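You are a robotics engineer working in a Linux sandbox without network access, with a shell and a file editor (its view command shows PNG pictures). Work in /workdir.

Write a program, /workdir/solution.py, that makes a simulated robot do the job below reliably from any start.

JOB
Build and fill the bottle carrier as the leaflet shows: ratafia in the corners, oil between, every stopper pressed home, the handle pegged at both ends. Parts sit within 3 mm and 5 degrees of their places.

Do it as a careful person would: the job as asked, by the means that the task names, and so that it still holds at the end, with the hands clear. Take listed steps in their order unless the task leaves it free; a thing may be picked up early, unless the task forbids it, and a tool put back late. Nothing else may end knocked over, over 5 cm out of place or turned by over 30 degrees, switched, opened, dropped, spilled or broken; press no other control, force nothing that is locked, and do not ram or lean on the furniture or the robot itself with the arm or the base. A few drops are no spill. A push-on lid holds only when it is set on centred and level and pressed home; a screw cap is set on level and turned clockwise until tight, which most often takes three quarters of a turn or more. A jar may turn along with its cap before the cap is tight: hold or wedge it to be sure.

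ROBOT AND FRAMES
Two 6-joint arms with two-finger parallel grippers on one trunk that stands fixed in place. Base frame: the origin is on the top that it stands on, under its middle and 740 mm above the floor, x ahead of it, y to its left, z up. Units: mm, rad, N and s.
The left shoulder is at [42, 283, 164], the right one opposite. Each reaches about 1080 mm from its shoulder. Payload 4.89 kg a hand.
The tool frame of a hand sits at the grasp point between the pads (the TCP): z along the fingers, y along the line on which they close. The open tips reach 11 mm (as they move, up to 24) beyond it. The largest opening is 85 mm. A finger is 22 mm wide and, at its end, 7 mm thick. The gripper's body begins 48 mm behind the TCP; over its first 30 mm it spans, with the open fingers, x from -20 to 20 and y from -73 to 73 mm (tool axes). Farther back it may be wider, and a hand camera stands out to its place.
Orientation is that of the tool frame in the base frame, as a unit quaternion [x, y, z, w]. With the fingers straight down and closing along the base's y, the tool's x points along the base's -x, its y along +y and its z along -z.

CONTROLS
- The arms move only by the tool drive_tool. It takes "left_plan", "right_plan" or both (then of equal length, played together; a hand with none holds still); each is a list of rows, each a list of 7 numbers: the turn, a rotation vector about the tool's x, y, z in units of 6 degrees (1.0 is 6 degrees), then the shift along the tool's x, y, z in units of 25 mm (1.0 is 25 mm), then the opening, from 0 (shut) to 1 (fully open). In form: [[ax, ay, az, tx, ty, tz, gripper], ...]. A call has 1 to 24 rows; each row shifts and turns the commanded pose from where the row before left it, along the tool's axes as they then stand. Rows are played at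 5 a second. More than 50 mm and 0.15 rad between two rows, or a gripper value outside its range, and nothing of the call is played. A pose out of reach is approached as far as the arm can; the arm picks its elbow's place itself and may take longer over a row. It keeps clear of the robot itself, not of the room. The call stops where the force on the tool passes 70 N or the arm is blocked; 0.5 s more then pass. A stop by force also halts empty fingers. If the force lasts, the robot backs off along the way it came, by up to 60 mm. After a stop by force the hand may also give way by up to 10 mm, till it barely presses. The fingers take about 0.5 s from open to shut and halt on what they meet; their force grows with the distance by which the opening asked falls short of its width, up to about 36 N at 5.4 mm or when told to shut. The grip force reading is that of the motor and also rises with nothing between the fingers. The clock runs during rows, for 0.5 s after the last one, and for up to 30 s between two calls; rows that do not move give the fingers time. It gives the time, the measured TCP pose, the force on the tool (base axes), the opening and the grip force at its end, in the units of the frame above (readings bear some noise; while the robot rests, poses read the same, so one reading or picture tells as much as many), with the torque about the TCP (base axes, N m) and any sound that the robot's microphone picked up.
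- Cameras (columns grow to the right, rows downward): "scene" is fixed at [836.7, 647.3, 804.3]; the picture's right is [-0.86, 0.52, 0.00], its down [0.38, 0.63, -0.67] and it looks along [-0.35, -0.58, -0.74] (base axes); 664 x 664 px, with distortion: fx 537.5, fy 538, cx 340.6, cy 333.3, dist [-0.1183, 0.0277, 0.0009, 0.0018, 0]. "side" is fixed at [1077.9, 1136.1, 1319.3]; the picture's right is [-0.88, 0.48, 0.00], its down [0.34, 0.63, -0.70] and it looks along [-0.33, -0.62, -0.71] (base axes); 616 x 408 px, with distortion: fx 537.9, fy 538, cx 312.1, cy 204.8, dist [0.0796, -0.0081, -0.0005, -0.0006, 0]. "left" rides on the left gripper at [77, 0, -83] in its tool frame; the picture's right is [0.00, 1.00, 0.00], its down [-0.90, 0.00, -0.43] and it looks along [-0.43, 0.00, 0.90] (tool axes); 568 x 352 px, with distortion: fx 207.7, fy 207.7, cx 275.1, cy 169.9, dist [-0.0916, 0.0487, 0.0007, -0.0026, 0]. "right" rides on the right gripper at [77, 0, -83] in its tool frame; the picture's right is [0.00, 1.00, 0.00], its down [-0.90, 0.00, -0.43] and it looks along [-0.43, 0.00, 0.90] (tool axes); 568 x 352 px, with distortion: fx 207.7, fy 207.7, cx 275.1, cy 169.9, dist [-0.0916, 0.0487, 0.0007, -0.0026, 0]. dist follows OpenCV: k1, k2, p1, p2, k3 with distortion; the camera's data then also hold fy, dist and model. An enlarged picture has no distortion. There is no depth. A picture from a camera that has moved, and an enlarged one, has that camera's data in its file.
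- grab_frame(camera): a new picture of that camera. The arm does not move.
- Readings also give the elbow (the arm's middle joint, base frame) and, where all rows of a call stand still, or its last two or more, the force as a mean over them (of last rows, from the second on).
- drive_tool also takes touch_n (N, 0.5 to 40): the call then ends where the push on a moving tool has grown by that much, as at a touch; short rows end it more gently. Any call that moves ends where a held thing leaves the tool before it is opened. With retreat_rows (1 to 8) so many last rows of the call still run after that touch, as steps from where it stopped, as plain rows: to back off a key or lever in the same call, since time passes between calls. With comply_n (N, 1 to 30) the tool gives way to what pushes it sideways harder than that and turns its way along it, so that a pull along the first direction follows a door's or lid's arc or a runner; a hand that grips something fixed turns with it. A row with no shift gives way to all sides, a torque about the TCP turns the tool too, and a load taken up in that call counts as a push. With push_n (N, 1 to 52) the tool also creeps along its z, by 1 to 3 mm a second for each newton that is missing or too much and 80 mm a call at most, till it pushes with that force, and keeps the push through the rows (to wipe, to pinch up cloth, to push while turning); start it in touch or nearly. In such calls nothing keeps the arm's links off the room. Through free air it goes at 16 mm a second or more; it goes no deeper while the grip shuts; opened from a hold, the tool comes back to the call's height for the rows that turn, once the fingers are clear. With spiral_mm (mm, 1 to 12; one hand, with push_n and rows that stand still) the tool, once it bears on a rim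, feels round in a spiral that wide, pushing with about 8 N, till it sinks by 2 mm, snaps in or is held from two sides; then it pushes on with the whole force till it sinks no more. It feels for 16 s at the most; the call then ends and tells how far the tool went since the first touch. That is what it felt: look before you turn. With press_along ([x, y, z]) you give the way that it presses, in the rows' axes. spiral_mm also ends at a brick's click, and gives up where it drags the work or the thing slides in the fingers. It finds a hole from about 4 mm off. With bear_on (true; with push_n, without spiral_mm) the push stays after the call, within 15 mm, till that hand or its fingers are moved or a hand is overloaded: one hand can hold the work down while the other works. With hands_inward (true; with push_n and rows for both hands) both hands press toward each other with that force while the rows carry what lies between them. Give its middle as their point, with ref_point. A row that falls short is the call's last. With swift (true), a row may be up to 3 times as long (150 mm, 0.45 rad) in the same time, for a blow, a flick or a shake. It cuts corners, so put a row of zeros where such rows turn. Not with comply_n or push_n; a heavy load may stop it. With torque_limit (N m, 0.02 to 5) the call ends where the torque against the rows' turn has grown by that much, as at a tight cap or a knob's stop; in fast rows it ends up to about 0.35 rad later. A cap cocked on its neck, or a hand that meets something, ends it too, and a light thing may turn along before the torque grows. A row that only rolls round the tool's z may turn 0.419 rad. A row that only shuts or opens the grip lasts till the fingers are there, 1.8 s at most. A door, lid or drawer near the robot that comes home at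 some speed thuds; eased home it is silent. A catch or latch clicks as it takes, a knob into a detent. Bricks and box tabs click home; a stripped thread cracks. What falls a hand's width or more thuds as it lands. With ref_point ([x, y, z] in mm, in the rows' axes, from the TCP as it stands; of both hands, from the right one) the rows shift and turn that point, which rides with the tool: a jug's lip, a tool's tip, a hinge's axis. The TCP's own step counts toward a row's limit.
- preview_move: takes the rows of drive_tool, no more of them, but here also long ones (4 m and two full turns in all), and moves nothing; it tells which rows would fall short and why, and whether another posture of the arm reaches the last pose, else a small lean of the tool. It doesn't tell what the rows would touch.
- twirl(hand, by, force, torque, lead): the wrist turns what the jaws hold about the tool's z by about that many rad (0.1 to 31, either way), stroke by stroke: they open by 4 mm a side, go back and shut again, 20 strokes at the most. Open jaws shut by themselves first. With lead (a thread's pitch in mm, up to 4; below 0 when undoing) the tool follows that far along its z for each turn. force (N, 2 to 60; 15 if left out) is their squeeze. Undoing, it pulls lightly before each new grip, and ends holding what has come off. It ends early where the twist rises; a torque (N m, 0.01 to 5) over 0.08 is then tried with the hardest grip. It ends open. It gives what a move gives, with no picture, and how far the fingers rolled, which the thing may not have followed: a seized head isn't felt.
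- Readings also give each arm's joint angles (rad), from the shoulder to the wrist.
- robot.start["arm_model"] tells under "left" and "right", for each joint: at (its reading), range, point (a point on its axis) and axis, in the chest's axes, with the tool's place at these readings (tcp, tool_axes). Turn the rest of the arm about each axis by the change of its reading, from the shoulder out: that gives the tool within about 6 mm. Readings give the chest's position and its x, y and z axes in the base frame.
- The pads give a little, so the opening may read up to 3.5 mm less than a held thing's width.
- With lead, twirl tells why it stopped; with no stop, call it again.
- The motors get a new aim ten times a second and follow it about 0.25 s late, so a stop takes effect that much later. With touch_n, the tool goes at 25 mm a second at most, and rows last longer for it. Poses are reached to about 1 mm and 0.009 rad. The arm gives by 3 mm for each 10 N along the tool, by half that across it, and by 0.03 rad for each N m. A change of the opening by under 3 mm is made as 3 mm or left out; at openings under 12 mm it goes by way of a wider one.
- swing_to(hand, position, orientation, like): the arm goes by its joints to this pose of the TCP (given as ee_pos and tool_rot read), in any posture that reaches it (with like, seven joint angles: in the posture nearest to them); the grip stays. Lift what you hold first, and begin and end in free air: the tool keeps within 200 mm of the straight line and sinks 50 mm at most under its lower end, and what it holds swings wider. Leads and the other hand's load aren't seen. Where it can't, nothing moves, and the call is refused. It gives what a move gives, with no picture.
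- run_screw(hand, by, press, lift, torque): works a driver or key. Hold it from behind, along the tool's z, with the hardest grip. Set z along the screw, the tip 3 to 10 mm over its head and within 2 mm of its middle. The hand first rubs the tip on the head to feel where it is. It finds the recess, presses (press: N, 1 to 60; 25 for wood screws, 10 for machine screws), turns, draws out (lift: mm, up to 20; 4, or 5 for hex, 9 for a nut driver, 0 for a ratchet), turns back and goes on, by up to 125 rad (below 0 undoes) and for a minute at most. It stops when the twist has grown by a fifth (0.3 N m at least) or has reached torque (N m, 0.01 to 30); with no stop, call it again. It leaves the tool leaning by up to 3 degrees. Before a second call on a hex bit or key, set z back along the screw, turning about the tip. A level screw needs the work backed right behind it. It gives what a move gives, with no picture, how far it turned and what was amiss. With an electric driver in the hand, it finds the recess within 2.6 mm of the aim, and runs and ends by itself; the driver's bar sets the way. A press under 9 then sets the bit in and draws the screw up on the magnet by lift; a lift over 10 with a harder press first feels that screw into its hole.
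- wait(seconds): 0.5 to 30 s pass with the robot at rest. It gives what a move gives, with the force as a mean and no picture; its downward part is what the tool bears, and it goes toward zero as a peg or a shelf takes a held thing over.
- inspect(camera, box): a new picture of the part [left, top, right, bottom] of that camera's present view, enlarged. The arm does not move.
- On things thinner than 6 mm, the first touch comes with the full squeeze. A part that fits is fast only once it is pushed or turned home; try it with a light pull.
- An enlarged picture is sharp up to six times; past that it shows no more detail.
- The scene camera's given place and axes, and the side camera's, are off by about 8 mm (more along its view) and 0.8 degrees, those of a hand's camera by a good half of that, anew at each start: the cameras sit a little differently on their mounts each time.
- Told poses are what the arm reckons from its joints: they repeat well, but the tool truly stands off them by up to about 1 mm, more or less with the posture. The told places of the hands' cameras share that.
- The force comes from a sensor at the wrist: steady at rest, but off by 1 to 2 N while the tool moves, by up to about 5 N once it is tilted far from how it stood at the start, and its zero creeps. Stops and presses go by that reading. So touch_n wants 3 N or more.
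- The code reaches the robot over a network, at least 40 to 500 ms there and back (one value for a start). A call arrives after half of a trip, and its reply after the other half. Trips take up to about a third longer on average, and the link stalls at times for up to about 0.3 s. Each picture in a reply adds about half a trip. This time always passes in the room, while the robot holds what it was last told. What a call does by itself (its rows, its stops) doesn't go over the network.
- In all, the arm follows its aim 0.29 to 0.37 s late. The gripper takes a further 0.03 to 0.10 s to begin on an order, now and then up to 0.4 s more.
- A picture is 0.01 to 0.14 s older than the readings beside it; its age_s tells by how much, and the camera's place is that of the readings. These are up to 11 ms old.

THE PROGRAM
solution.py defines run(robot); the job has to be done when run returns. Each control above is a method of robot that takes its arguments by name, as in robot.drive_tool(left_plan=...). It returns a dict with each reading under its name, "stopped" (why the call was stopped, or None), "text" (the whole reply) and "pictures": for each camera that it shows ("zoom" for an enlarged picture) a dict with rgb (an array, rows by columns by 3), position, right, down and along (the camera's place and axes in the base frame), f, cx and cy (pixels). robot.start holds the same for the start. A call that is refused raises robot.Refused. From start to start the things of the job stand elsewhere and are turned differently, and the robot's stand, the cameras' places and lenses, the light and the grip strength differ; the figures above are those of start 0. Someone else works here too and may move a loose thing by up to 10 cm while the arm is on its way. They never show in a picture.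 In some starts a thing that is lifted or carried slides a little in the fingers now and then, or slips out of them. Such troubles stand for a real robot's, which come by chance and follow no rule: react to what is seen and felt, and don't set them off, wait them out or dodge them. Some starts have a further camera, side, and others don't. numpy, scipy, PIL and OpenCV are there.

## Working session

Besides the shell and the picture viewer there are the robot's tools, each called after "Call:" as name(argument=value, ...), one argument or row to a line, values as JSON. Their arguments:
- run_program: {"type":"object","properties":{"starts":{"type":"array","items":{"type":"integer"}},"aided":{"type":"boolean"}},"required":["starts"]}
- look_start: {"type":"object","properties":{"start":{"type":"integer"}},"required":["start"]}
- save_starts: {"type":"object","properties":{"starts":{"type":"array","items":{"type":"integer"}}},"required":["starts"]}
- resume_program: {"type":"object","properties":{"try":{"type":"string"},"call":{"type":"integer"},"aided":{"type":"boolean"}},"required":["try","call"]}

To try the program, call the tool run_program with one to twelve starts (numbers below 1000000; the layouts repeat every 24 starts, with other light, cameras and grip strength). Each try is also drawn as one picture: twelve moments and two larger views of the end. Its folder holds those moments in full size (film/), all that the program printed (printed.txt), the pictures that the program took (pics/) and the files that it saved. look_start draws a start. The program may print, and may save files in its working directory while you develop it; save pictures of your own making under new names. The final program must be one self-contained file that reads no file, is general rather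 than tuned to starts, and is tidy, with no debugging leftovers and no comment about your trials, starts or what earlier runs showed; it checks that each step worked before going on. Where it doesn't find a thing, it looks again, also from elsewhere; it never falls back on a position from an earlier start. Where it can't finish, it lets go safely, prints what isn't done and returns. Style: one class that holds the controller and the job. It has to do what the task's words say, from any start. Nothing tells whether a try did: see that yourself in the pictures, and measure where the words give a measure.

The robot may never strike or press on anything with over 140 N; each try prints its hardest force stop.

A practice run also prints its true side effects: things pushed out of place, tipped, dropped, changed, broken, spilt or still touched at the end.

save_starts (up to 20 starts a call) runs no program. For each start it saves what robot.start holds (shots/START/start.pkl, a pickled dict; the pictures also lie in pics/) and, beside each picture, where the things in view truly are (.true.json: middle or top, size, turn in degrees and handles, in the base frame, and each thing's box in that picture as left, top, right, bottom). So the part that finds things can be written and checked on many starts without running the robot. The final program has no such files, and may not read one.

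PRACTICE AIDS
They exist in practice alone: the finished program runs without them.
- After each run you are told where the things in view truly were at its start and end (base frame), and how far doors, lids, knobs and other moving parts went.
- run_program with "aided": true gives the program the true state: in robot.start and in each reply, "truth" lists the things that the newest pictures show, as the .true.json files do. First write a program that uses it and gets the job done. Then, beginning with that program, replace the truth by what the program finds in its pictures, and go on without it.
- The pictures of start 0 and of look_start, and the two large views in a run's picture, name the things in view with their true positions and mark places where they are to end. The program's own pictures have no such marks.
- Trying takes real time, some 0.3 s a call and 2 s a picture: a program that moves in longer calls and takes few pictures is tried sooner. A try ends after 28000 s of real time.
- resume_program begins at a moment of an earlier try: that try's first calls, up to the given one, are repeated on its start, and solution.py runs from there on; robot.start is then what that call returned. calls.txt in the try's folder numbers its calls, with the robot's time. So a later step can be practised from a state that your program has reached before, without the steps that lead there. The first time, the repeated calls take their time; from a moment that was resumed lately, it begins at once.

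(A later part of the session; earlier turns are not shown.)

```bash
cd /workdir && cat dev/p5_*.py
```

```text
# ---------------------------------------------------------------- the controller and the job

OPEN = 85.0
HIGH = 430.0
AMPLE = 22.0
LIFT = 35.0
WIDE_BOX, PADS_BOX = (85, 0, 465, 235), (145, 150, 405, 311)
TRIES = 4
NOTHING = np.zeros((0, 3))
# Where a part's tip tries to enter, in rounds with a new look before each.
OFFSETS = np.array([[(0, 0), (0, 0), (0.5, 0), (-0.5, 0), (0, 0.5)], [(0, 0), (0, -0.5), (0.9, 0.4), (-0.9, -0.4), (-0.4, 0.9)],
                    [(0.4, -0.9), (1.4, 0), (-1.4, 0), (0, 1.3), (0, -1.3)]])
LOOSE = ("handle", "long divider", "short divider", "cork", "bottle", "peg")
HOLDERS = {"long divider": "rack", "short divider": "rack", "cork": "tray", "handle": "stand"}


class Trouble(Exception):
    """A step did not work out."""


class CarrierJob:
    def __init__(self, robot):
        self.robot = robot
        self.read = robot.start
        chest = shift(*robot.start["chest position"])
        chest[:3, :3] = np.array(robot.start["chest axes"], float).T
        self.arms = {hand: self.arm_from(robot.start["arm_model"][hand], chest) for hand in HANDS}
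        self.aim = {hand: self.tool(hand) for hand in HANDS}
        self.jaws = {hand: OPEN for hand in HANDS}
        self.load = {hand: None for hand in HANDS}
        self.mount = {hand: CAMERA.copy() for hand in HANDS}
        self.lens = {hand: robot.start["pictures"][hand] for hand in HANDS}
        self.told_mount = {hand: [inv(self.tool(hand)) @ camera_pose(self.lens[hand])] for hand in HANDS}
        self.barred = {hand: [] for hand in HANDS}
        self.skins = {}
        self.things = []
        self.upset = set()
        self.leeway = 0
        self.walls = walls(np.inf, True) + walls(np.inf, False)[1:]
        self.table = None
        self.carrier = None
        self.seats = seats()

    # ------------------------------------------------------------ readings

    @staticmethod
    def arm_from(model, chest):
        tool = shift(*model["tcp"])
        tool[:3, :3] = Rotation.from_matrix(np.array(model["tool_axes"], float).T).as_matrix()
        spheres = arm_spheres(model)
        return Bag(at=np.array(model["at"], float), range=np.array(model["range"], float), tool=chest @ tool,
                   points=apply(chest, model["point"]), axes=unit(np.array(model["axis"], float) @ chest[:3, :3].T),
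                   links=spheres[:, 0].astype(int), middles=apply(chest, spheres[:, 1:4]), radii=spheres[:, 4])

    def tool(self, hand):
        pose = shift(*self.read[hand + "_ee_pos"])
        pose[:3, :3] = Rotation.from_quat(self.read[hand + "_tool_rot"]).as_matrix()
        return pose

    def angles(self, hand):
        return np.array(self.read[hand + "_joint angles"], float)

    def force(self, hand):
        return np.array(self.read[hand + "_force"], float)

    def width(self, hand):
        return max(self.read[hand + "_width"], 0.0)

    @staticmethod
    def other(hand):
        return HANDS[hand == HANDS[0]]

    def all_of(self, kind, where=None):
        return [t for t in self.things if t.kind == kind and where in (None, t.where)]

    def lose(self, thing):
        """Strikes a loose part off the list; one that stood in a holder may now lie anyhow."""
        self.things = [t for t in self.things if t is not thing or t.where != "table"]
        self.upset |= HOLDERS.keys() & {thing.kind}

    # ------------------------------------------------------------ keeping clear

    def solid(self, thing):
        return placed(thing.pose, leaflet_blocks(self.leeway) if thing.kind == "leaflet" else SHAPES[thing.kind].blocks)

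    def cramped(self, why):
        """The trouble of finding no way. The next try may let a shoulder brush the loose leaflet by a centimetre or two."""
        self.leeway = min(self.leeway + 12, 24)
        return Trouble(why)

    def blocks_of(self, *kinds):
        return [b for t in self.things if t.kind in kinds for b in self.solid(t)]

    def obstacles(self, skip=()):
        things = [t for t in self.things if t.where != "hand" and not any(t is s for s in skip)]
        return POST + self.walls + [b for t in things for b in self.solid(t)]

    def spheres(self, hand, angles):
        """The middles and radii of the spheres round an arm, the hand's last."""
        arm = self.arms[hand]
        poses = link_poses(arm, angles)
        links = poses[arm.links]
        middles = (links[:, :3, :3] @ arm.middles[..., None])[..., 0] + links[:, :3, 3]
        middles = np.vstack([middles, apply(poses[-1] @ arm.tool, HAND_SPHERES[:, :3])])
        return middles, np.r_[arm.radii, HAND_SPHERES[:, 3]]

    def hand_skin(self, width):
        if round(width) not in self.skins:
            self.skins[round(width)] = skin(hand_blocks(round(width)) + CAMERA_BODY, 11)
        return self.skins[round(width)]

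    def arm_room(self, hand, angles, packed, rival, held=NOTHING):
        """How near an arm's links come to the packed blocks, to its own hand and the held points, and to the other arm."""
        if angles is None:
            return -np.inf
        middles, radii = self.spheres(hand, angles)
        links, last = slice(0, -len(HAND_SPHERES)), slice(-len(HAND_SPHERES) - 6, None)
        upper = np.flatnonzero(self.arms[hand].links <= 1)
        room = (distances(packed, middles[links]) - radii[links]).min()
        own = np.vstack([middles[last], held]), np.r_[radii[last], np.zeros(len(held))]
        room = min(room, gap((middles[upper], radii[upper]), own))
        return room if rival is None else min(room, gap((middles, radii), rival) - 12)

    def gauge(self, hand, width, blocks, carried=NOTHING, rival=None, wanted=()):
        """A function that tells how much room, up to AMPLE, the arm, the hand and its load have at a pose.

        The wanted blocks are in the way of the arm's links alone.
        """
        packed, all_packed, points = pack(blocks), pack([*blocks, *wanted]), np.vstack([self.hand_skin(width), carried])
        cells, cell_of = np.unique(np.round(points / 30) * 30, axis=0, return_inverse=True)
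        lowest = lambda pose: apply(pose, points)[:, 2].min()

        def room(pose, angles):
            least = min(AMPLE, self.arm_room(hand, angles, all_packed, rival, apply(pose, carried)), lowest(pose) + 6)
            close = distances(packed, apply(pose, cells)) < least + 26
            if close.any():
                near = [column[close.any(axis=1)] for column in packed]
                least = min(least, distances(near, apply(pose, points[close.any(axis=0)[cell_of.ravel()]])).min())
            return least

        return Bag(hand=hand, room=room, lowest=lowest, laden=len(carried) > 0)

    def present_gauge(self, hand):
        return self.gauge(hand, self.jaws[hand], self.obstacles(), self.carried(hand), self.rival(hand))

    def posture(self, hand, pose):
        """The joint angles for a pose, whichever way the wrist has to turn to get there."""
        arm = self.arms[hand]
        seed = arm.at.copy()
        seed[-1] += wrap(heading_of(pose) - heading_of(arm.tool)) * np.sign(arm.axes[-1, 2])
        return follow(arm, seed, pose, unwind=True)

    def postures(self, hand, angles, poses):
        """The joint angles at poses that follow closely on one another; None from where they are out of reach."""
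        for pose in poses:
            angles = None if angles is None else follow(self.arms[hand], angles, pose)
            yield angles

    def room(self, gauge, poses, enough=0.0):
        """The least room along the poses; the search ends once it is not enough."""
        least = AMPLE
        for pose, angles in zip(poses, self.postures(gauge.hand, self.posture(gauge.hand, poses[0]), poses)):
            least = min(least, gauge.room(pose, angles))
            if least <= enough:
                break
        return least

    def carried(self, hand):
        thing = self.load[hand]
        return NOTHING if thing is None else apply(thing.grip, SHAPES[thing.kind].skin)

    def rival(self, hand, pose=None):
        """The spheres round the other arm as it stands, or as it would with its tool at a pose."""
        other = self.other(hand)
        return self.spheres(other, self.angles(other) if pose is None else self.posture(other, pose))

    def home(self, hand):
        base = self.arms[hand].points[0]
        return hand_pose([base[0] + 350, base[1] * 0.61, HIGH + 80])

    def corners(self, gauge, start, goal):
        """Poses that a way may pass: above its ends, farther out, toward the other arm, and at home."""
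        base, home = self.arms[gauge.hand].points[0], self.home(gauge.hand)
        poses = [start, goal] + [home] * (not gauge.laden)
        for end in (start, goal):
            out = unit((end[:3, 3] - base) * [1, 1, 0])
            rises = [45] + [z - gauge.lowest(end) for z in (155, 210, 290) if z > gauge.lowest(end) + 10]
            asides = (0 * X, out * 110, out * 220, out * -90, Y * -120 * np.sign(base[1]))
            poses += [shift(*aside + Z * rise) @ end for rise in rises for aside in asides]
            poses.append(shift(*(home - end)[:3, 3]) @ end)
        return [Bag(pose=pose, low=gauge.lowest(pose), heading=heading_of(pose), rows=None) for pose in poses]

    def stretch(self, gauge, a, b, ends):
        """The rows from one corner to the next and by how much they lack good room; None if they are not clear."""
        if not hasattr(b, "angles"):
            b.angles = self.posture(gauge.hand, b.pose)
            b.room = gauge.room(b.pose, b.angles)
        allowed = lambda pose, slope: min(end.room - 2 + np.linalg.norm((pose - end.pose)[:3, 3]) * slope for end in ends)
        if b.room < min(4, allowed(b.pose, 0.025)):
            return None
        spin = (b.angles[-1] - a.angles[-1]) * np.sign(self.arms[gauge.hand].axes[-1, 2])
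        laps = round((spin - wrap(b.heading - a.heading)) / (2 * np.pi))
        pace = 20 if min(a.low, b.low) < 190 and apart(a.pose, b.pose) > 20 else 30 if gauge.laden else 48
        rows, lack = line(a.pose, b.pose, pace, 0.11 if gauge.laden else 0.14, laps, ease=True), 0.0
        for pose, angles in zip(rows, self.postures(gauge.hand, a.angles, rows)):
            room = gauge.room(pose, angles)
            barred = any(unlike(pose, bar) < min(40, unlike(a.pose, bar)) for bar in self.barred[gauge.hand])
            if barred or room < min(4, allowed(pose, 0.025)):
                return None
            lack = max(lack, min(15, allowed(pose, 0.08)) - room)
        return rows, lack

    def route(self, gauge, start, goal):
        """The rows' poses on a clear way, or None. Short ways that pass above the bottles are preferred."""
        corners = self.corners(gauge, start, goal)
        first, last = ends = corners[:2]
        for end in ends:
            end.angles = self.posture(gauge.hand, end.pose)
            end.room = gauge.room(end.pose, end.angles)
        if last.room < 0 or first.angles is None:
            return None
        length = lambda a, b: np.linalg.norm((a.pose - b.pose)[:3, 3]) + 40 * (a is not b)
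        risk = lambda a, b: apart(a.pose, b.pose) * np.interp(min(a.low, b.low), (140, 154, 209), (3, 0.5, 0))
        queue = [(0.0, 0, 0, 0.0, [])]
        while queue:
            guess, here, before, cost, rows = heapq.heappop(queue)
            corner = corners[here]
            if corner.rows is None and rows is None:
                found = self.stretch(gauge, corners[before], corner, ends)
                if found:
                    toll = 25 * found[1]
                    heapq.heappush(queue, (guess + toll, here, before, cost + toll, corners[before].rows + found[0]))
            elif corner.rows is None:
                corner.rows = rows
                if corner is last:
                    return rows
                for k, then in enumerate(corners):
                    total = cost + length(corner, then) + risk(corner, then)
                    heapq.heappush(queue, (total + 1.2 * length(then, last), k, here, total, None))
        return None

    # ------------------------------------------------------------ moving

    def drive(self, hand, poses, width=None, **options):
        """Plays the poses as rows; returns why the robot stopped, or None."""
        if len(self.clear_part(hand, poses)) < len(poses):
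            raise Trouble(f"the {hand} arm has no room for its move")
        self.jaws[hand] = self.jaws[hand] if width is None else width
        for first in range(0, len(poses), 24):
            chain = [self.aim[hand]] + poses[first:first + 24]
            steps = [step_of(inv(a) @ b) for a, b in zip(chain, chain[1:])]
            rows = [np.r_[s[3:] / (6 * DEG), s[:3] / 25, self.jaws[hand] / OPEN].tolist() for s in steps]
            self.read = self.call("drive_tool", **{hand + "_plan": rows}, **options)
            stopped = self.read["stopped"]
            self.aim[hand] = self.tool(hand) if stopped else chain[-1]
            if stopped and "row's line" in stopped:
                way = unit(chain[-1][:3, 3] - chain[0][:3, 3])
                self.aim[hand] = shift(*way * (way @ (self.tool(hand) - chain[0])[:3, 3])) @ chain[0]
            self.check_loads()
            short = "out of reach" in self.read["text"] and np.linalg.norm((self.tool(hand) - self.aim[hand])[:3, 3]) > 2.5
            if short or (stopped and "blocked" in stopped):
                self.aim[hand] = self.tool(hand)
                self.barred[hand].append(self.aim[hand])
                raise Trouble(f"the {hand} arm could not go on")
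            if stopped:
                return stopped
        return None

    def call(self, control, **arguments):
        try:
            return getattr(self.robot, control)(**arguments)
        except self.robot.Refused as refusal:
            raise Trouble(f"{control} was refused: {refusal}") from None

    def check_loads(self):
        """Notices a part that has left the fingers."""
        for hand, thing in self.load.items():
            if thing and self.width(hand) < thing.grasp.thick / 2:
                thing.where, self.load[hand] = "fixed" if thing is self.carrier else "table", None
                self.lose(thing)
                raise Trouble(f"the {thing.kind} slipped out of the fingers")

    def move(self, hand, goal, width=None, pace=25.0):
        """A straight move that ends at rest in free air."""
        self.glide(hand, line(self.aim[hand], goal, pace, 0.11, ease=True), width)

    def glide(self, hand, poses, width=None, **options):
        stopped = self.drive(hand, poses + poses[-1:], width, **options)
        error, astray = step_of(inv(self.aim[hand]) @ self.tool(hand)), unlike(self.aim[hand], self.tool(hand))
        self.aim[hand] = self.aim[hand] @ nudge(error * (1.0 if astray > 2.5 else 0.3))
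        if stopped or astray > 15:
            raise Trouble(f"the {hand} hand did not get where it was sent: {stopped}")

    def clear_part(self, hand, poses):
        """The first of the poses, for as long as the arm's links stay clear."""
        packed, rival, angles = pack(self.obstacles()), self.rival(hand), self.angles(hand)
        limit = min(self.arm_room(hand, angles, packed, rival), 0) - 2
        clear = [self.arm_room(hand, at, packed, rival) > limit for at in self.postures(hand, angles, poses)]
        return poses[:(clear + [False]).index(False)]

    def rise(self, hand, height):
        """Lifts a hand straight up by that much, or as far as its arm has room."""
        poses = self.clear_part(hand, line(self.aim[hand], shift(z=height) @ self.aim[hand], 15, ease=True))
        if height > 0 and poses:
            self.glide(hand, poses)

    def go(self, hand, goal, width=None, **options):
        """Takes the hand to the goal round everything known, if there is a way; returns whether there was."""
        poses = self.route(self.present_gauge(hand), self.aim[hand], goal)
        if poses:
            self.glide(hand, poses, width, **options)
        return bool(poses)

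    def travel(self, hand, goal, **options):
        if not self.go(hand, goal, **options):
            self.make_way(hand)
            if not self.go(hand, goal, **options):
                raise Trouble(f"no clear way for the {hand} hand")

    def park(self, hand):
        """Takes a hand up and aside, keeping what it holds upright; returns whether it is there."""
        goal = self.home(hand)
        if self.load[hand]:
            goal = shift(*(goal - self.aim[hand])[:3, 3]) @ self.aim[hand]
        return np.linalg.norm((goal - self.aim[hand])[:3, 3]) < 10 or self.go(hand, goal)

    def make_way(self, hand):
        """Parks the other hand; this one goes first if it has to."""
        if not self.park(self.other(hand)):
            self.park(hand)
            self.park(self.other(hand))

    def set_jaws(self, hand, width):
        self.drive(hand, [self.aim[hand]] * 3, width)

    def settle(self, hand, goal, tolerance=0.6, tip=(0, 0, 0), back=Z):
        """Corrects the aim until a point of the tool really stands as it would at the goal.

        The joints stick on small steps, so each correction comes in anew from a little way back.
        """
        for _ in range(4):
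            miss = apply(goal, tip) - apply(self.tool(hand), tip)
            twist = step_of(inv(self.tool(hand)) @ goal)[3:]
            twist *= abs(twist) > np.array([0.45, 0.45, 0.22]) * DEG
            if np.linalg.norm(miss - 0.7 * back * (back @ miss)) < tolerance and not twist.any():
                return
            gain = 1.0 if np.linalg.norm(miss) > 1.5 else 0.7
            aim = shift(*miss * gain) @ self.aim[hand] @ shift(*tip) @ turn(twist * 0.8) @ shift(*-np.array(tip))
            if self.drive(hand, line(self.aim[hand], shift(*back * 5) @ aim, 10, 0.05) + [shift(*back * 2) @ aim, aim, aim]):
                raise Trouble(f"the {hand} hand was stopped while it was aiming")

    def feel(self, hand, way, force, pace=4.0):
        """Moves by the way (base axes) until the push has grown by the force; returns whether it did."""
        poses = self.clear_part(hand, line(self.aim[hand], shift(*way) @ self.aim[hand], pace))
        return self.drive(hand, poses, touch_n=force) is not None

    def spiral(self, hand, way):
        """Pushes lightly along the way and feels round until the held part sinks in."""
        along = self.aim[hand][:3, :3].T @ way
        self.drive(hand, [self.aim[hand]] * 3, push_n=8, spiral_mm=3, press_along=along.tolist())
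        self.aim[hand] = self.tool(hand)

    # ------------------------------------------------------------ looking

    def camera(self, hand):
        return self.tool(hand) @ self.mount[hand]

    def snap(self, hand, box):
        """An enlarged picture of a part of the hand camera's view."""
        picture = self.call("inspect", camera=hand, box=[int(round(v)) for v in box])["pictures"]["zoom"]
        told = camera_pose(picture)
        self.told_mount[hand].append(inv(self.tool(hand)) @ told)
        usual = CAMERA @ nudge(np.median([step_of(inv(CAMERA) @ m) for m in self.told_mount[hand]], axis=0))
        tool = told @ inv(usual)
        blockers = placed(tool, hand_blocks(self.width(hand) - 2.4 * bool(self.load[hand])))
        blockers += placed(self.tool(self.other(hand)), hand_blocks(self.width(self.other(hand))) + CAMERA_BODY)
        for side in HANDS:
            upper = np.flatnonzero(self.arms[side].links <= 1)[::2]
            middles, radii = self.spheres(side, self.angles(side))
            blockers += [(shift(*middles[k]), np.full(3, 0.85 * radii[k]), False) for k in upper]
        view = make_view(picture, tool @ self.mount[hand], blockers)
        view.hand, view.tool = hand, tool
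        return view

    def look(self, hand, points, border=8.0):
        """A picture that just holds the points, with a border (mm) round them."""
        lens = self.lens[hand]
        local = apply(inv(self.camera(hand)), points)
        local[:, 2] = np.maximum(local[:, 2], 20)
        rays = np.vstack([local + [x, y, 0] for x in (-border, border) for y in (-border, border)])
        rays = np.clip(rays[:, :2] / rays[:, 2:], -1.6, 1.6)
        k1, k2 = lens.get("dist", np.zeros(2))[:2]
        square = (rays ** 2).sum(axis=1, keepdims=True)
        pixels = rays * (1 + k1 * square + k2 * square ** 2) * lens["f"] + [lens["cx"], lens["cy"]]
        size = np.array(lens["rgb"].shape[1::-1], float)
        low, high = np.clip(pixels.min(axis=0), 0, size), np.clip(pixels.max(axis=0), 0, size)
        half = size / 2 * np.clip(((high - low) / size).max(), 1 / 5, 1)
        middle = np.clip((low + high) / 2, half, size - half)
        return self.snap(hand, np.r_[middle - half, middle + half])

    def facing(self, hand, point, distance, heading, lean, above=0.15):
        """The tool's pose from which the camera sees the point at that distance, just above its middle."""
        pose = hand_pose([0, 0, 0], heading, lean)
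        camera = pose @ self.mount[hand]
        return shift(*(point - camera[:3, :3] @ unit(Z - Y * above) * distance - camera[:3, 3])) @ pose
```

```bash
cd /workdir && sed -n 1,380p dev/p6_*.py
```

```text
    # ------------------------------------------------------------ finding the things

    def scan(self, spots_and_headings, pad_views=None):
        """Wide pictures from high above the table, by each empty hand in turn on its own side."""
        views = []
        for hand, side in zip(HANDS, SIDES):
            if self.load[hand]:
                continue
            self.make_way(hand)
            for x, y, heading in spots_and_headings:
                if self.go(hand, hand_pose([x, side * y, HIGH], side * heading * DEG), OPEN):
                    views.append(self.snap(hand, WIDE_BOX))
                    if pad_views is not None and y > 200:
                        pad_views.append(self.snap(hand, PADS_BOX))
            self.park(hand)
        return views

    def calibrate_cameras(self, views, pad_views):
        """Finds how each camera really sits on its hand."""
        own = lambda some, hand: [view for view in some if view.hand == hand]
        for view in pad_views:
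            view.blockers = []
        for hand in HANDS:
            for view in own(pad_views, hand):
                view.pose = CAMERA
            self.mount[hand] = inv(fit(PADS, np.eye(4), own(pad_views, hand), [13, 13, 13, 0, 0, 0]).pose) @ CAMERA
        for view in views + pad_views:
            view.pose = view.tool @ self.mount[view.hand]
        for carrier, _ in spots("carrier", views, TABLE, table_top(views), POST, 2):
            mounts = {hand: calibrate(self.mount[hand], own(pad_views, hand), own(views, hand), carrier) for hand in HANDS}
            if all(mount is not None for mount in mounts.values()):
                self.mount = mounts
                return True
        return False

    def take_stock(self, views, least):
        """Renews the list of things from wide pictures, given the least merit of a find; returns whether all are there."""
        self.table = table_top(views) if self.table is None else self.table
        bases = [b for arm in self.arms.values() for b in placed(flat(*arm.points[0][:2]), [drum(85, 0, 100)])]
        for kind, merit in (("leaflet", 0.15), ("carrier", 0.2)):
            for pose in find(kind, views, TABLE, self.table, POST + bases, 1, merit):
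                if not self.all_of(kind):
                    self.things.append(Bag(kind=kind, pose=pose, where="fixed"))
                for thing in self.all_of(kind, "fixed"):
                    change = yaw_of(pose) - yaw_of(thing.pose)
                    self.place(thing, pose @ turn(Z * (wrap(change, SIGNS[kind].period) - change)))
            for view in views:
                view.blockers += self.blocks_of("leaflet")
        if not self.all_of("leaflet") or not self.all_of("carrier"):
            return False
        self.carrier = self.all_of("carrier")[0]
        self.walls = walls(self.table[..., 0].max(), abs(yaw_of(self.all_of("leaflet")[0].pose)) < np.pi / 2)
        old = [t for t in self.things if t.where == "table"]
        self.things = [t for t in self.things if t.where != "table"]
        for kind in LOOSE:
            known = self.obstacles(skip=self.all_of(HOLDERS.get(kind))) + bases
            poses = find(kind, views, TABLE, self.table, known, self.missing(kind), least) if self.missing(kind) else []
            self.enlist(kind, poses, [t for t in old if t.kind == kind and not askew(t.pose)], views)
        return not any(map(self.missing, LOOSE))

    def missing(self, kind):
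        return sum(seat.kind == kind for seat in self.seats) - len(self.all_of(kind))

    def enlist(self, kind, poses, old, views):
        """Lists the parts found upright at the poses, and old ones that may be hidden.

        Where one of the kind has fallen, only those are believed that still stand in their old places.
        """
        if kind in self.upset:
            self.things += [t for t in old if any(apart(t.pose, pose) < 4 for pose in poses)]
            return
        for pose in poses:
            self.things.append(Bag(kind=kind, pose=pose, where="table", oil=kind == "bottle" and holds_oil(views, pose)))
            if kind in HOLDERS and all(apart(pose, holder.pose) > 10 for holder in self.all_of(HOLDERS[kind])):
                self.things.append(Bag(kind=HOLDERS[kind], pose=flat(*pose[:2, 3], yaw_of(pose)), where="fixed"))
        unseen = [t for t in old if all(apart(t.pose, pose) > 15 for pose in poses)]
        self.things += unseen[:self.missing(kind)]

    def look_round(self, points, border):
        """Close pictures of the points, with a border, from all the sides that a free hand gets to."""
        middle, views = points.mean(axis=0), []
        for hand in sorted(HANDS, key=lambda h: np.linalg.norm(self.arms[h].points[0] - middle)):
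            if len(views) < 3 and not self.load[hand]:
                self.make_way(hand)
                gauge = self.present_gauge(hand)
                for heading in np.arange(-150, 180, 60) * DEG:
                    poses = (self.facing(hand, middle, 340, heading, lean * DEG) for lean in (24, 12, 0))
                    if any(self.room(gauge, [pose]) > 15 and self.go(hand, pose, OPEN) for pose in poses):
                        views.append(self.look(hand, points, border))
                self.park(hand)
        return views

    def hunt(self, kind, views):
        """Looks closely at whatever has the colour of a missing part, which may lie anyhow."""
        known = lambda: self.obstacles(skip=self.all_of(HOLDERS.get(kind)))
        for cloud in clouds(kind, views, self.table, known())[:self.missing(kind) + 3]:
            if self.missing(kind) and np.median(distance_to(known(), cloud)) > 3:
                close = self.look_round(cloud, 25 + np.ptp(SHAPES[kind].skin, axis=0).max() / 2)
                result = trace(kind, close, self.table, known(), cloud) if len(close) > 1 else None
                if result and result.share > 0.68 and result.merit > 0.35:
                    self.things.append(Bag(kind=kind, pose=result.pose, where="table", oil=kind == "bottle" and holds_oil(close, result.pose)))
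                    self.upset |= HOLDERS.keys() & {kind}
        if self.missing(kind):
            self.upset.discard(kind)

    def survey(self):
        """Looks the whole table over, and again from other places if something is missing."""
        first = self.carrier is None
        pad_views = [] if first else None
        views = self.scan([(430, 265, h) for h in (120, 0, -120)] + [(440, 130, h) for h in (-179, -60, 60)], pad_views)
        calibrated = not first or self.calibrate_cameras(views, pad_views)
        if calibrated and not self.upset and self.take_stock(views, 0.2):
            return
        x = 330 if self.carrier is None else np.clip(self.carrier.pose[0, 3] + 70, 270, 540)
        views += self.scan([(x, 110, h) for h in (90, -30, -150)] + [(x, 260, h) for h in (-170, -50, 70)])
        if calibrated or self.calibrate_cameras(views, pad_views):
            self.take_stock(views, 0.11 if first else 0.2)
        if self.carrier is None:
            raise Trouble("the carrier or the leaflet was not found")
        for kind in LOOSE:
            if self.missing(kind):
                self.hunt(kind, views)

    def place(self, thing, pose):
        """Notes a thing's new pose; what sits in the carrier goes with it."""
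        for inside in self.things if thing is self.carrier else ():
            if inside.where == "carrier":
                inside.pose = pose @ inv(thing.pose) @ inside.pose
        thing.pose = pose

    def in_the_way(self, thing):
        """The blocks that may hide a thing."""
        held = [b for hand in HANDS if self.load[hand] and self.load[hand] is not thing
                for b in placed(self.tool(hand) @ self.load[hand].grip, SHAPES[self.load[hand].kind].blocks)]
        return self.obstacles(skip=[thing]) + held

    def measure(self, hand, thing):
        """Fits a thing to a close picture; it must be about where it was expected, and lie the same way up."""
        part, span, lying = SHAPES[thing.kind], HANDLING[thing.kind].loose, UPRIGHT
        view = self.look(hand, apply(thing.pose, part.skin), 12)
        if askew(thing.pose):
            span, lying = np.array([6, 6, 0, 0, 0, 5 * DEG]), shift(*-apply(thing.pose, part.skin.mean(axis=0))) @ thing.pose
        for play in (0, 1.5):
            result = fit(reframed(part, lying), thing.pose @ inv(lying), [view], span + np.eye(6)[2] * play,
                         blockers=self.in_the_way(thing))
            if result.share > {"bottle": 0.35, "carrier": 0.45}.get(thing.kind, 0.55) and result.count >= 20:
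                pose = result.pose @ lying
                return self.place(thing, shift(z=(thing.pose - pose)[2, 3]) @ pose)
        self.lose(thing)
        raise Trouble(f"the {thing.kind} is not where it should be")

    def measure_grip(self, hand, views):
        """Fits the held part to pictures; that it has slid in the fingers is believed only on good evidence."""
        thing, tool = self.load[hand], self.tool(hand)
        across = thing.grip[1, :3] * np.copysign(1, thing.grip[1, 1])
        square = turn(unit(np.cross(Y, across)) * np.arccos(min(across[1], 1)))
        part, span = reframed(SHAPES[thing.kind], inv(square)), HANDLING[thing.kind].held
        pinch = apply(inv(thing.grip @ square), [0, 0, tip_reach(self.width(hand)) - 10])
        best = None
        for wider in (0.3, 1, 2.5):
            if wider <= 1 or best.share < 0.55:
                result = fit(part, tool @ thing.grip @ square, views, span * [wider, 1, wider, 1, wider, 1], pinch,
                             self.obstacles(), 2500 * max(wider, 1) ** 2)
                best = result if best is None or result.share > best.share + 0.08 else best
        if best.share < 0.45 or best.count < 20:
            raise Trouble(f"the {thing.kind} was not seen in the fingers")
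        thing.grip = inv(tool) @ best.pose @ inv(square)

    # ------------------------------------------------------------ taking

    def planning_gauge(self, hand, width, skip, carried=NOTHING, wanted=()):
        """A gauge for work that is done with the other hand parked."""
        return self.gauge(hand, width, self.obstacles(skip), carried, self.rival(hand, self.home(self.other(hand))), wanted)

    def ease_of(self, gauge, pose, way):
        """How good a pose is, with the straight way from it: ample room first, then a natural posture."""
        if pose[2, 2] > -np.cos(62 * DEG) or gauge.lowest(pose) < 0:
            return -np.inf
        poses = [shift(*way * t) @ pose for t in (0, 0.25, 0.6, 1)]
        room = self.room(gauge, poses, 1.0)
        if room <= 1.0 or any(unlike(at, bar) < 45 for at in poses for bar in self.barred[gauge.hand]):
            return -np.inf
        base, wrist = abs(self.posture(gauge.hand, pose)[[0, -1]])
        return 10 * min(room, 14) ** 0.5 - 1.5 * wrist - 8 * base - 40 * max(wrist - 2.75, 0) - 14 * tilt_of(pose)

    def holds(self, things, hands, grasps=None, pose=None):
        """The ways to take one of the things, where it is or at the pose; the easiest first."""
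        found = []
        for thing, hand in ((thing, hand) for thing in things for hand in hands):
            place, ways = thing.pose if pose is None else pose, grasps or HANDLING[thing.kind].grasps
            gauges = {opening: self.planning_gauge(hand, opening, [thing], wanted=placed(place, SHAPES[thing.kind].blocks))
                      for opening in {grasp.opening for grasp in ways}}
            for grasp in (grasp for grasp in ways if askew(place) or not grasp.roofed):
                gauge, at = gauges[grasp.opening], place @ grasp.pose
                way = way_out(place, at) * LIFT
                found.append(Bag(ease=self.ease_of(gauge, at, way) - grasp.flaw, hand=hand, thing=thing, grasp=grasp,
                                 grip=inv(grasp.pose), gauge=gauge, lifted=shift(*way) @ at))
        return sorted((hold for hold in found if hold.ease > -np.inf), key=lambda hold: -hold.ease)

    def can_fetch(self, hold):
        return self.route(hold.gauge, self.home(hold.hand), hold.lifted) is not None

    def can_bring(self, hold, *stops):
        """Whether the hand has a way along the stops with the thing in it."""
        gauge = self.planning_gauge(hold.hand, hold.grasp.thick, [hold.thing], apply(hold.grip, SHAPES[hold.thing.kind].skin))
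        return all(self.route(gauge, a, b) for a, b in zip((hold.lifted,) + stops, stops) if not np.allclose(a, b))

    def best_target(self, hold, seat):
        """The ease of the best way round in which a held part is brought into its seat, and that place."""
        way, pose = HANDLING[seat.kind], self.carrier.pose @ seat.pose
        skip = [hold.thing, self.bottle_under(seat) if seat.kind == "cork" else None]
        gauge = self.planning_gauge(hold.hand, hold.grasp.thick + 8, skip)
        options = [(self.ease_of(gauge, pose @ spin @ inv(hold.grip), pose[:3, :3] @ way.entry), spin) for spin in way.turns]
        for ease, spin in sorted(options, key=lambda option: -option[0])[:3]:
            stops = [pose @ shift(*off) @ spin @ inv(hold.grip) for off in (way.lookout, way.entry)]
            if ease > -np.inf and self.can_bring(hold, *stops):
                return ease, seat.pose @ spin
        return -np.inf, None

    def bottle_under(self, seat):
        return next(s.part for s in self.seats if s.kind == "bottle" and apart(s.pose, seat.pose) < 1)

    def suiting(self, seat):
        return [thing for thing in self.all_of(seat.kind, "table") if thing.oil == seat.oil]

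    def choose(self, seat, things, pose=None):
        """The hold on one of the things that serves a seat best, or None."""
        def serves(hold):
            hold.ease += self.best_target(hold, seat)[0]
            return hold.ease > -np.inf and self.can_fetch(hold)

        holds = filter(serves, self.holds(things, HANDS, pose=pose))
        return max(islice(holds, 3), key=lambda hold: hold.ease, default=None)

    def pick(self, hold):
        """Looks at a thing once more, takes it and lifts it clear."""
        hand, thing, grasp = hold.hand, hold.thing, hold.grasp
        self.make_way(hand)
        if self.jaws[hand] != grasp.opening:
            self.set_jaws(hand, grasp.opening)
        higher = [shift(z=(HANDLING[thing.kind].hover - LIFT) * share) @ hold.lifted for share in (1, 0.5)]
        if not any(self.room(hold.gauge, [hold.lifted, pose]) > 4 and self.go(hand, pose) for pose in higher):
            self.travel(hand, hold.lifted)
        self.measure(hand, thing)
        self.grab(hand, thing, grasp)
        self.move(hand, shift(*way_out(thing.pose, self.aim[hand]) * LIFT) @ self.aim[hand], pace=12)

    def grab(self, hand, thing, grasp):
        """Lowers the open fingers round a thing and shuts them."""
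        goal = thing.pose @ grasp.pose
        way = way_out(thing.pose, goal) * 32
        self.move(hand, shift(*way) @ goal)
        self.settle(hand, shift(*way) @ goal, 0.8)
        if self.feel(hand, -way, 6, 5):
            raise Trouble(f"the fingers met something on the way to the {thing.kind}")
        self.settle(hand, goal, 0.8)
        grip = inv(self.tool(hand)) @ thing.pose
        self.set_jaws(hand, 0)
        if not -4.2 < self.width(hand) - grasp.thick < 2.5:
            self.set_jaws(hand, grasp.opening)
            raise Trouble(f"the fingers did not close on the {thing.kind}")
        thing.grasp, thing.grip = grasp, shift(y=-(grip @ grasp.pose)[1, 3]) @ grip
        thing.where, self.load[hand] = "hand", thing

    def let_go(self, hand, where, width, back):
        """Opens the fingers and draws them back."""
        thing, self.load[hand] = self.load[hand], None
        thing.where = where
        self.place(thing, self.tool(hand) @ thing.grip)
        self.set_jaws(hand, width)
        self.move(hand, shift(*back) @ self.aim[hand], pace=15)

    # ------------------------------------------------------------ making room

    def free_places(self, thing, yaws, margin, rests=(UPRIGHT,)):
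        """Poses on the bare table, the nearest to the thing's own first."""
        blocks, points = self.obstacles([thing]), SHAPES[thing.kind].skin
        points = points[::len(points) // 400 + 1]
        arm, reach = np.linalg.norm(points[:, :2], axis=1).max(), np.linalg.norm(points, axis=1).max()
        ways = np.arange(-13, 14) * (45 if askew(thing.pose) else 20)
        steps = [(x, y, yaw, rest) for x in ways for y in ways for yaw in yaws for rest in rests]
        for x, y, yaw, rest in sorted(steps, key=lambda step: np.hypot(*step[:2]) + arm * abs(step[2])):
            pose = flat(thing.pose[0, 3] + x, thing.pose[1, 3] + y, yaw_of(thing.pose) + yaw, -apply(rest, points)[:, 2].min()) @ rest
            covered = apply(pose, points)
            outline = cv2.convexHull(covered[:, :2].astype(np.float32))[:, 0]
            if all(within(self.table, corner) > 30 for corner in outline) and np.linalg.norm(pose[:2, 3]) > 170:
                near = [b for b in blocks if apart(b[0], pose) < reach + margin + np.linalg.norm(b[1])]
                if distance_to(near + POST, covered).min() > margin:
                    yield pose

    def set_down(self, hand, pose):
        """Puts what the hand holds on the table, or back into its holder."""
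        thing = self.load[hand]
        goal = shift(z=LIFT) @ pose @ inv(thing.grip)
        self.travel(hand, goal)
        self.settle(hand, goal)
        if not self.feel(hand, -Z * (LIFT + 15), 4, 3):
            raise Trouble(f"the {thing.kind} did not come down on anything")
        if thing.kind in HOLDERS and not askew(pose) and pose[2, 3] > 3 and (goal - self.tool(hand))[2, 3] < LIFT - 5:
            self.spiral(hand, -Z)
        self.let_go(hand, "fixed" if thing is self.carrier else "table", thing.grasp.opening, way_off(pose, thing.grasp))
        self.place(thing, shift(*(thing.pose - pose)[:2, 3]) @ pose)
        self.rise(hand, HANDLING[thing.kind].hover - LIFT)
        self.measure(hand, thing)

    def put_back(self):
        """Empties the hands: each part goes back to where it was taken from."""
        for hand in HANDS:
            if self.load[hand]:
                self.set_down(hand, self.load[hand].pose)

    def relocate(self, thing, grasps, places, suits):
        """Moves a thing to the first place that suits and that a hand can take it to; returns whether there was one."""
        self.put_back()
        holds = list(islice(filter(self.can_fetch, self.holds([thing], HANDS, grasps)), 8))
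        for pose in places if holds else ():
            able = (hold for hold in holds if all(self.ease_of(hold.gauge, pose @ hold.grasp.pose, way) > -np.inf
                                                  for way in (Z * LIFT, way_off(pose, hold.grasp))))
            first = next(able, None)
            for hold in [first, *able] if first and suits(pose) else ():
                if self.can_bring(hold, shift(z=LIFT) @ pose @ hold.grasp.pose):
                    self.pick(hold)
                    self.set_down(hold.hand, pose)
                    return True
        return False

    def imagine(self, test, carrier, filled):
        """What a test gives with the carrier at that pose, so many seats filled, and of the loose parts only the pegs left."""
        present = self.things
        self.things = [t for t in present if t is not self.carrier and (t.where == "fixed" or t.kind == "peg")]
        self.things.append(Bag(kind="carrier", pose=carrier, where="fixed"))
        self.things += [Bag(kind=s.kind, pose=carrier @ s.pose, where="carrier") for s in self.seats[:filled]]
        result, self.things = test(), present
        return result

    def can_take(self, peg):
        return any(hold.ease > 8 and self.can_fetch(hold) for hold in self.holds([peg], HANDS, SHIFTING["peg"].grasps))

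    def make_room(self):
        """Moves the empty carrier if the hands could not get at its two ends once it is full, or at a peg beside it."""
        way = HANDLING["peg"]
        grip = inv(way.grasps[0].pose)
        tall, low = POST + self.walls + self.blocks_of("leaflet"), self.blocks_of("rack", "tray", "stand") + POST
        gauges = [(self.gauge(hand, 30, tall, rival=self.rival(hand, self.home(self.other(hand)))),
                   self.gauge(hand, 30, low, apply(grip, SHAPES["peg"].skin))) for hand in HANDS]

        def open_end(place, margin):
            poses = [place @ shift(*off) @ inv(grip) for off in (0 * X, way.entry, (way.entry + way.lookout) / 2, way.lookout)]
            return any(self.room(wide, poses, margin) > margin and self.room(near, poses[:2]) > 3
                       and abs(self.posture(wide.hand, poses[0])[-1]) < 2.9 for wide, near in gauges)

        def will_do(carrier, margin):
            return (all(open_end(carrier @ seat.pose, margin) for seat in self.seats[-2:])
                    and self.imagine(lambda: all(map(self.can_take, pegs)), carrier, 0))

        for pegs in (self.all_of("peg"), []):
            if will_do(self.carrier.pose, 5):
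                return
            for margin in (14, 7, 3):
                places = self.free_places(self.carrier, np.arange(-90, 91, 10) * DEG, max(margin - 1, 6))
                if self.relocate(self.carrier, None, places, lambda pose: will_do(pose, margin)):
                    return
        raise self.cramped("there is no room to work at the carrier's ends")

    def lay_ready(self, thing, seat):
        """Moves a part to where a hand can take it for its seat; returns whether that could be done."""
        def handy(pose):
            return any(hold.ease > 12 for hold in self.holds([thing], HANDS, pose=pose)) and self.choose(seat, [thing], pose)

        def handy_at_the_end(pose):
            return self.imagine(lambda: handy(pose), self.carrier.pose, -2)

        way = SHIFTING[thing.kind]
        rests = way.rests if askew(thing.pose) else way.rests[:1]
        places = islice(self.free_places(thing, np.arange(-180, 180, 30) * DEG, 25, rests), 2500 * len(rests))
        self.upset |= HOLDERS.keys() & {thing.kind}
        return self.relocate(thing, way.grasps, places, handy_at_the_end if thing.kind == "peg" else handy)

    def lay_open(self, handle):
        """Moves a fallen handle, flat as it is, to where a hand gets at a leg with ease; returns whether that could be done."""
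```

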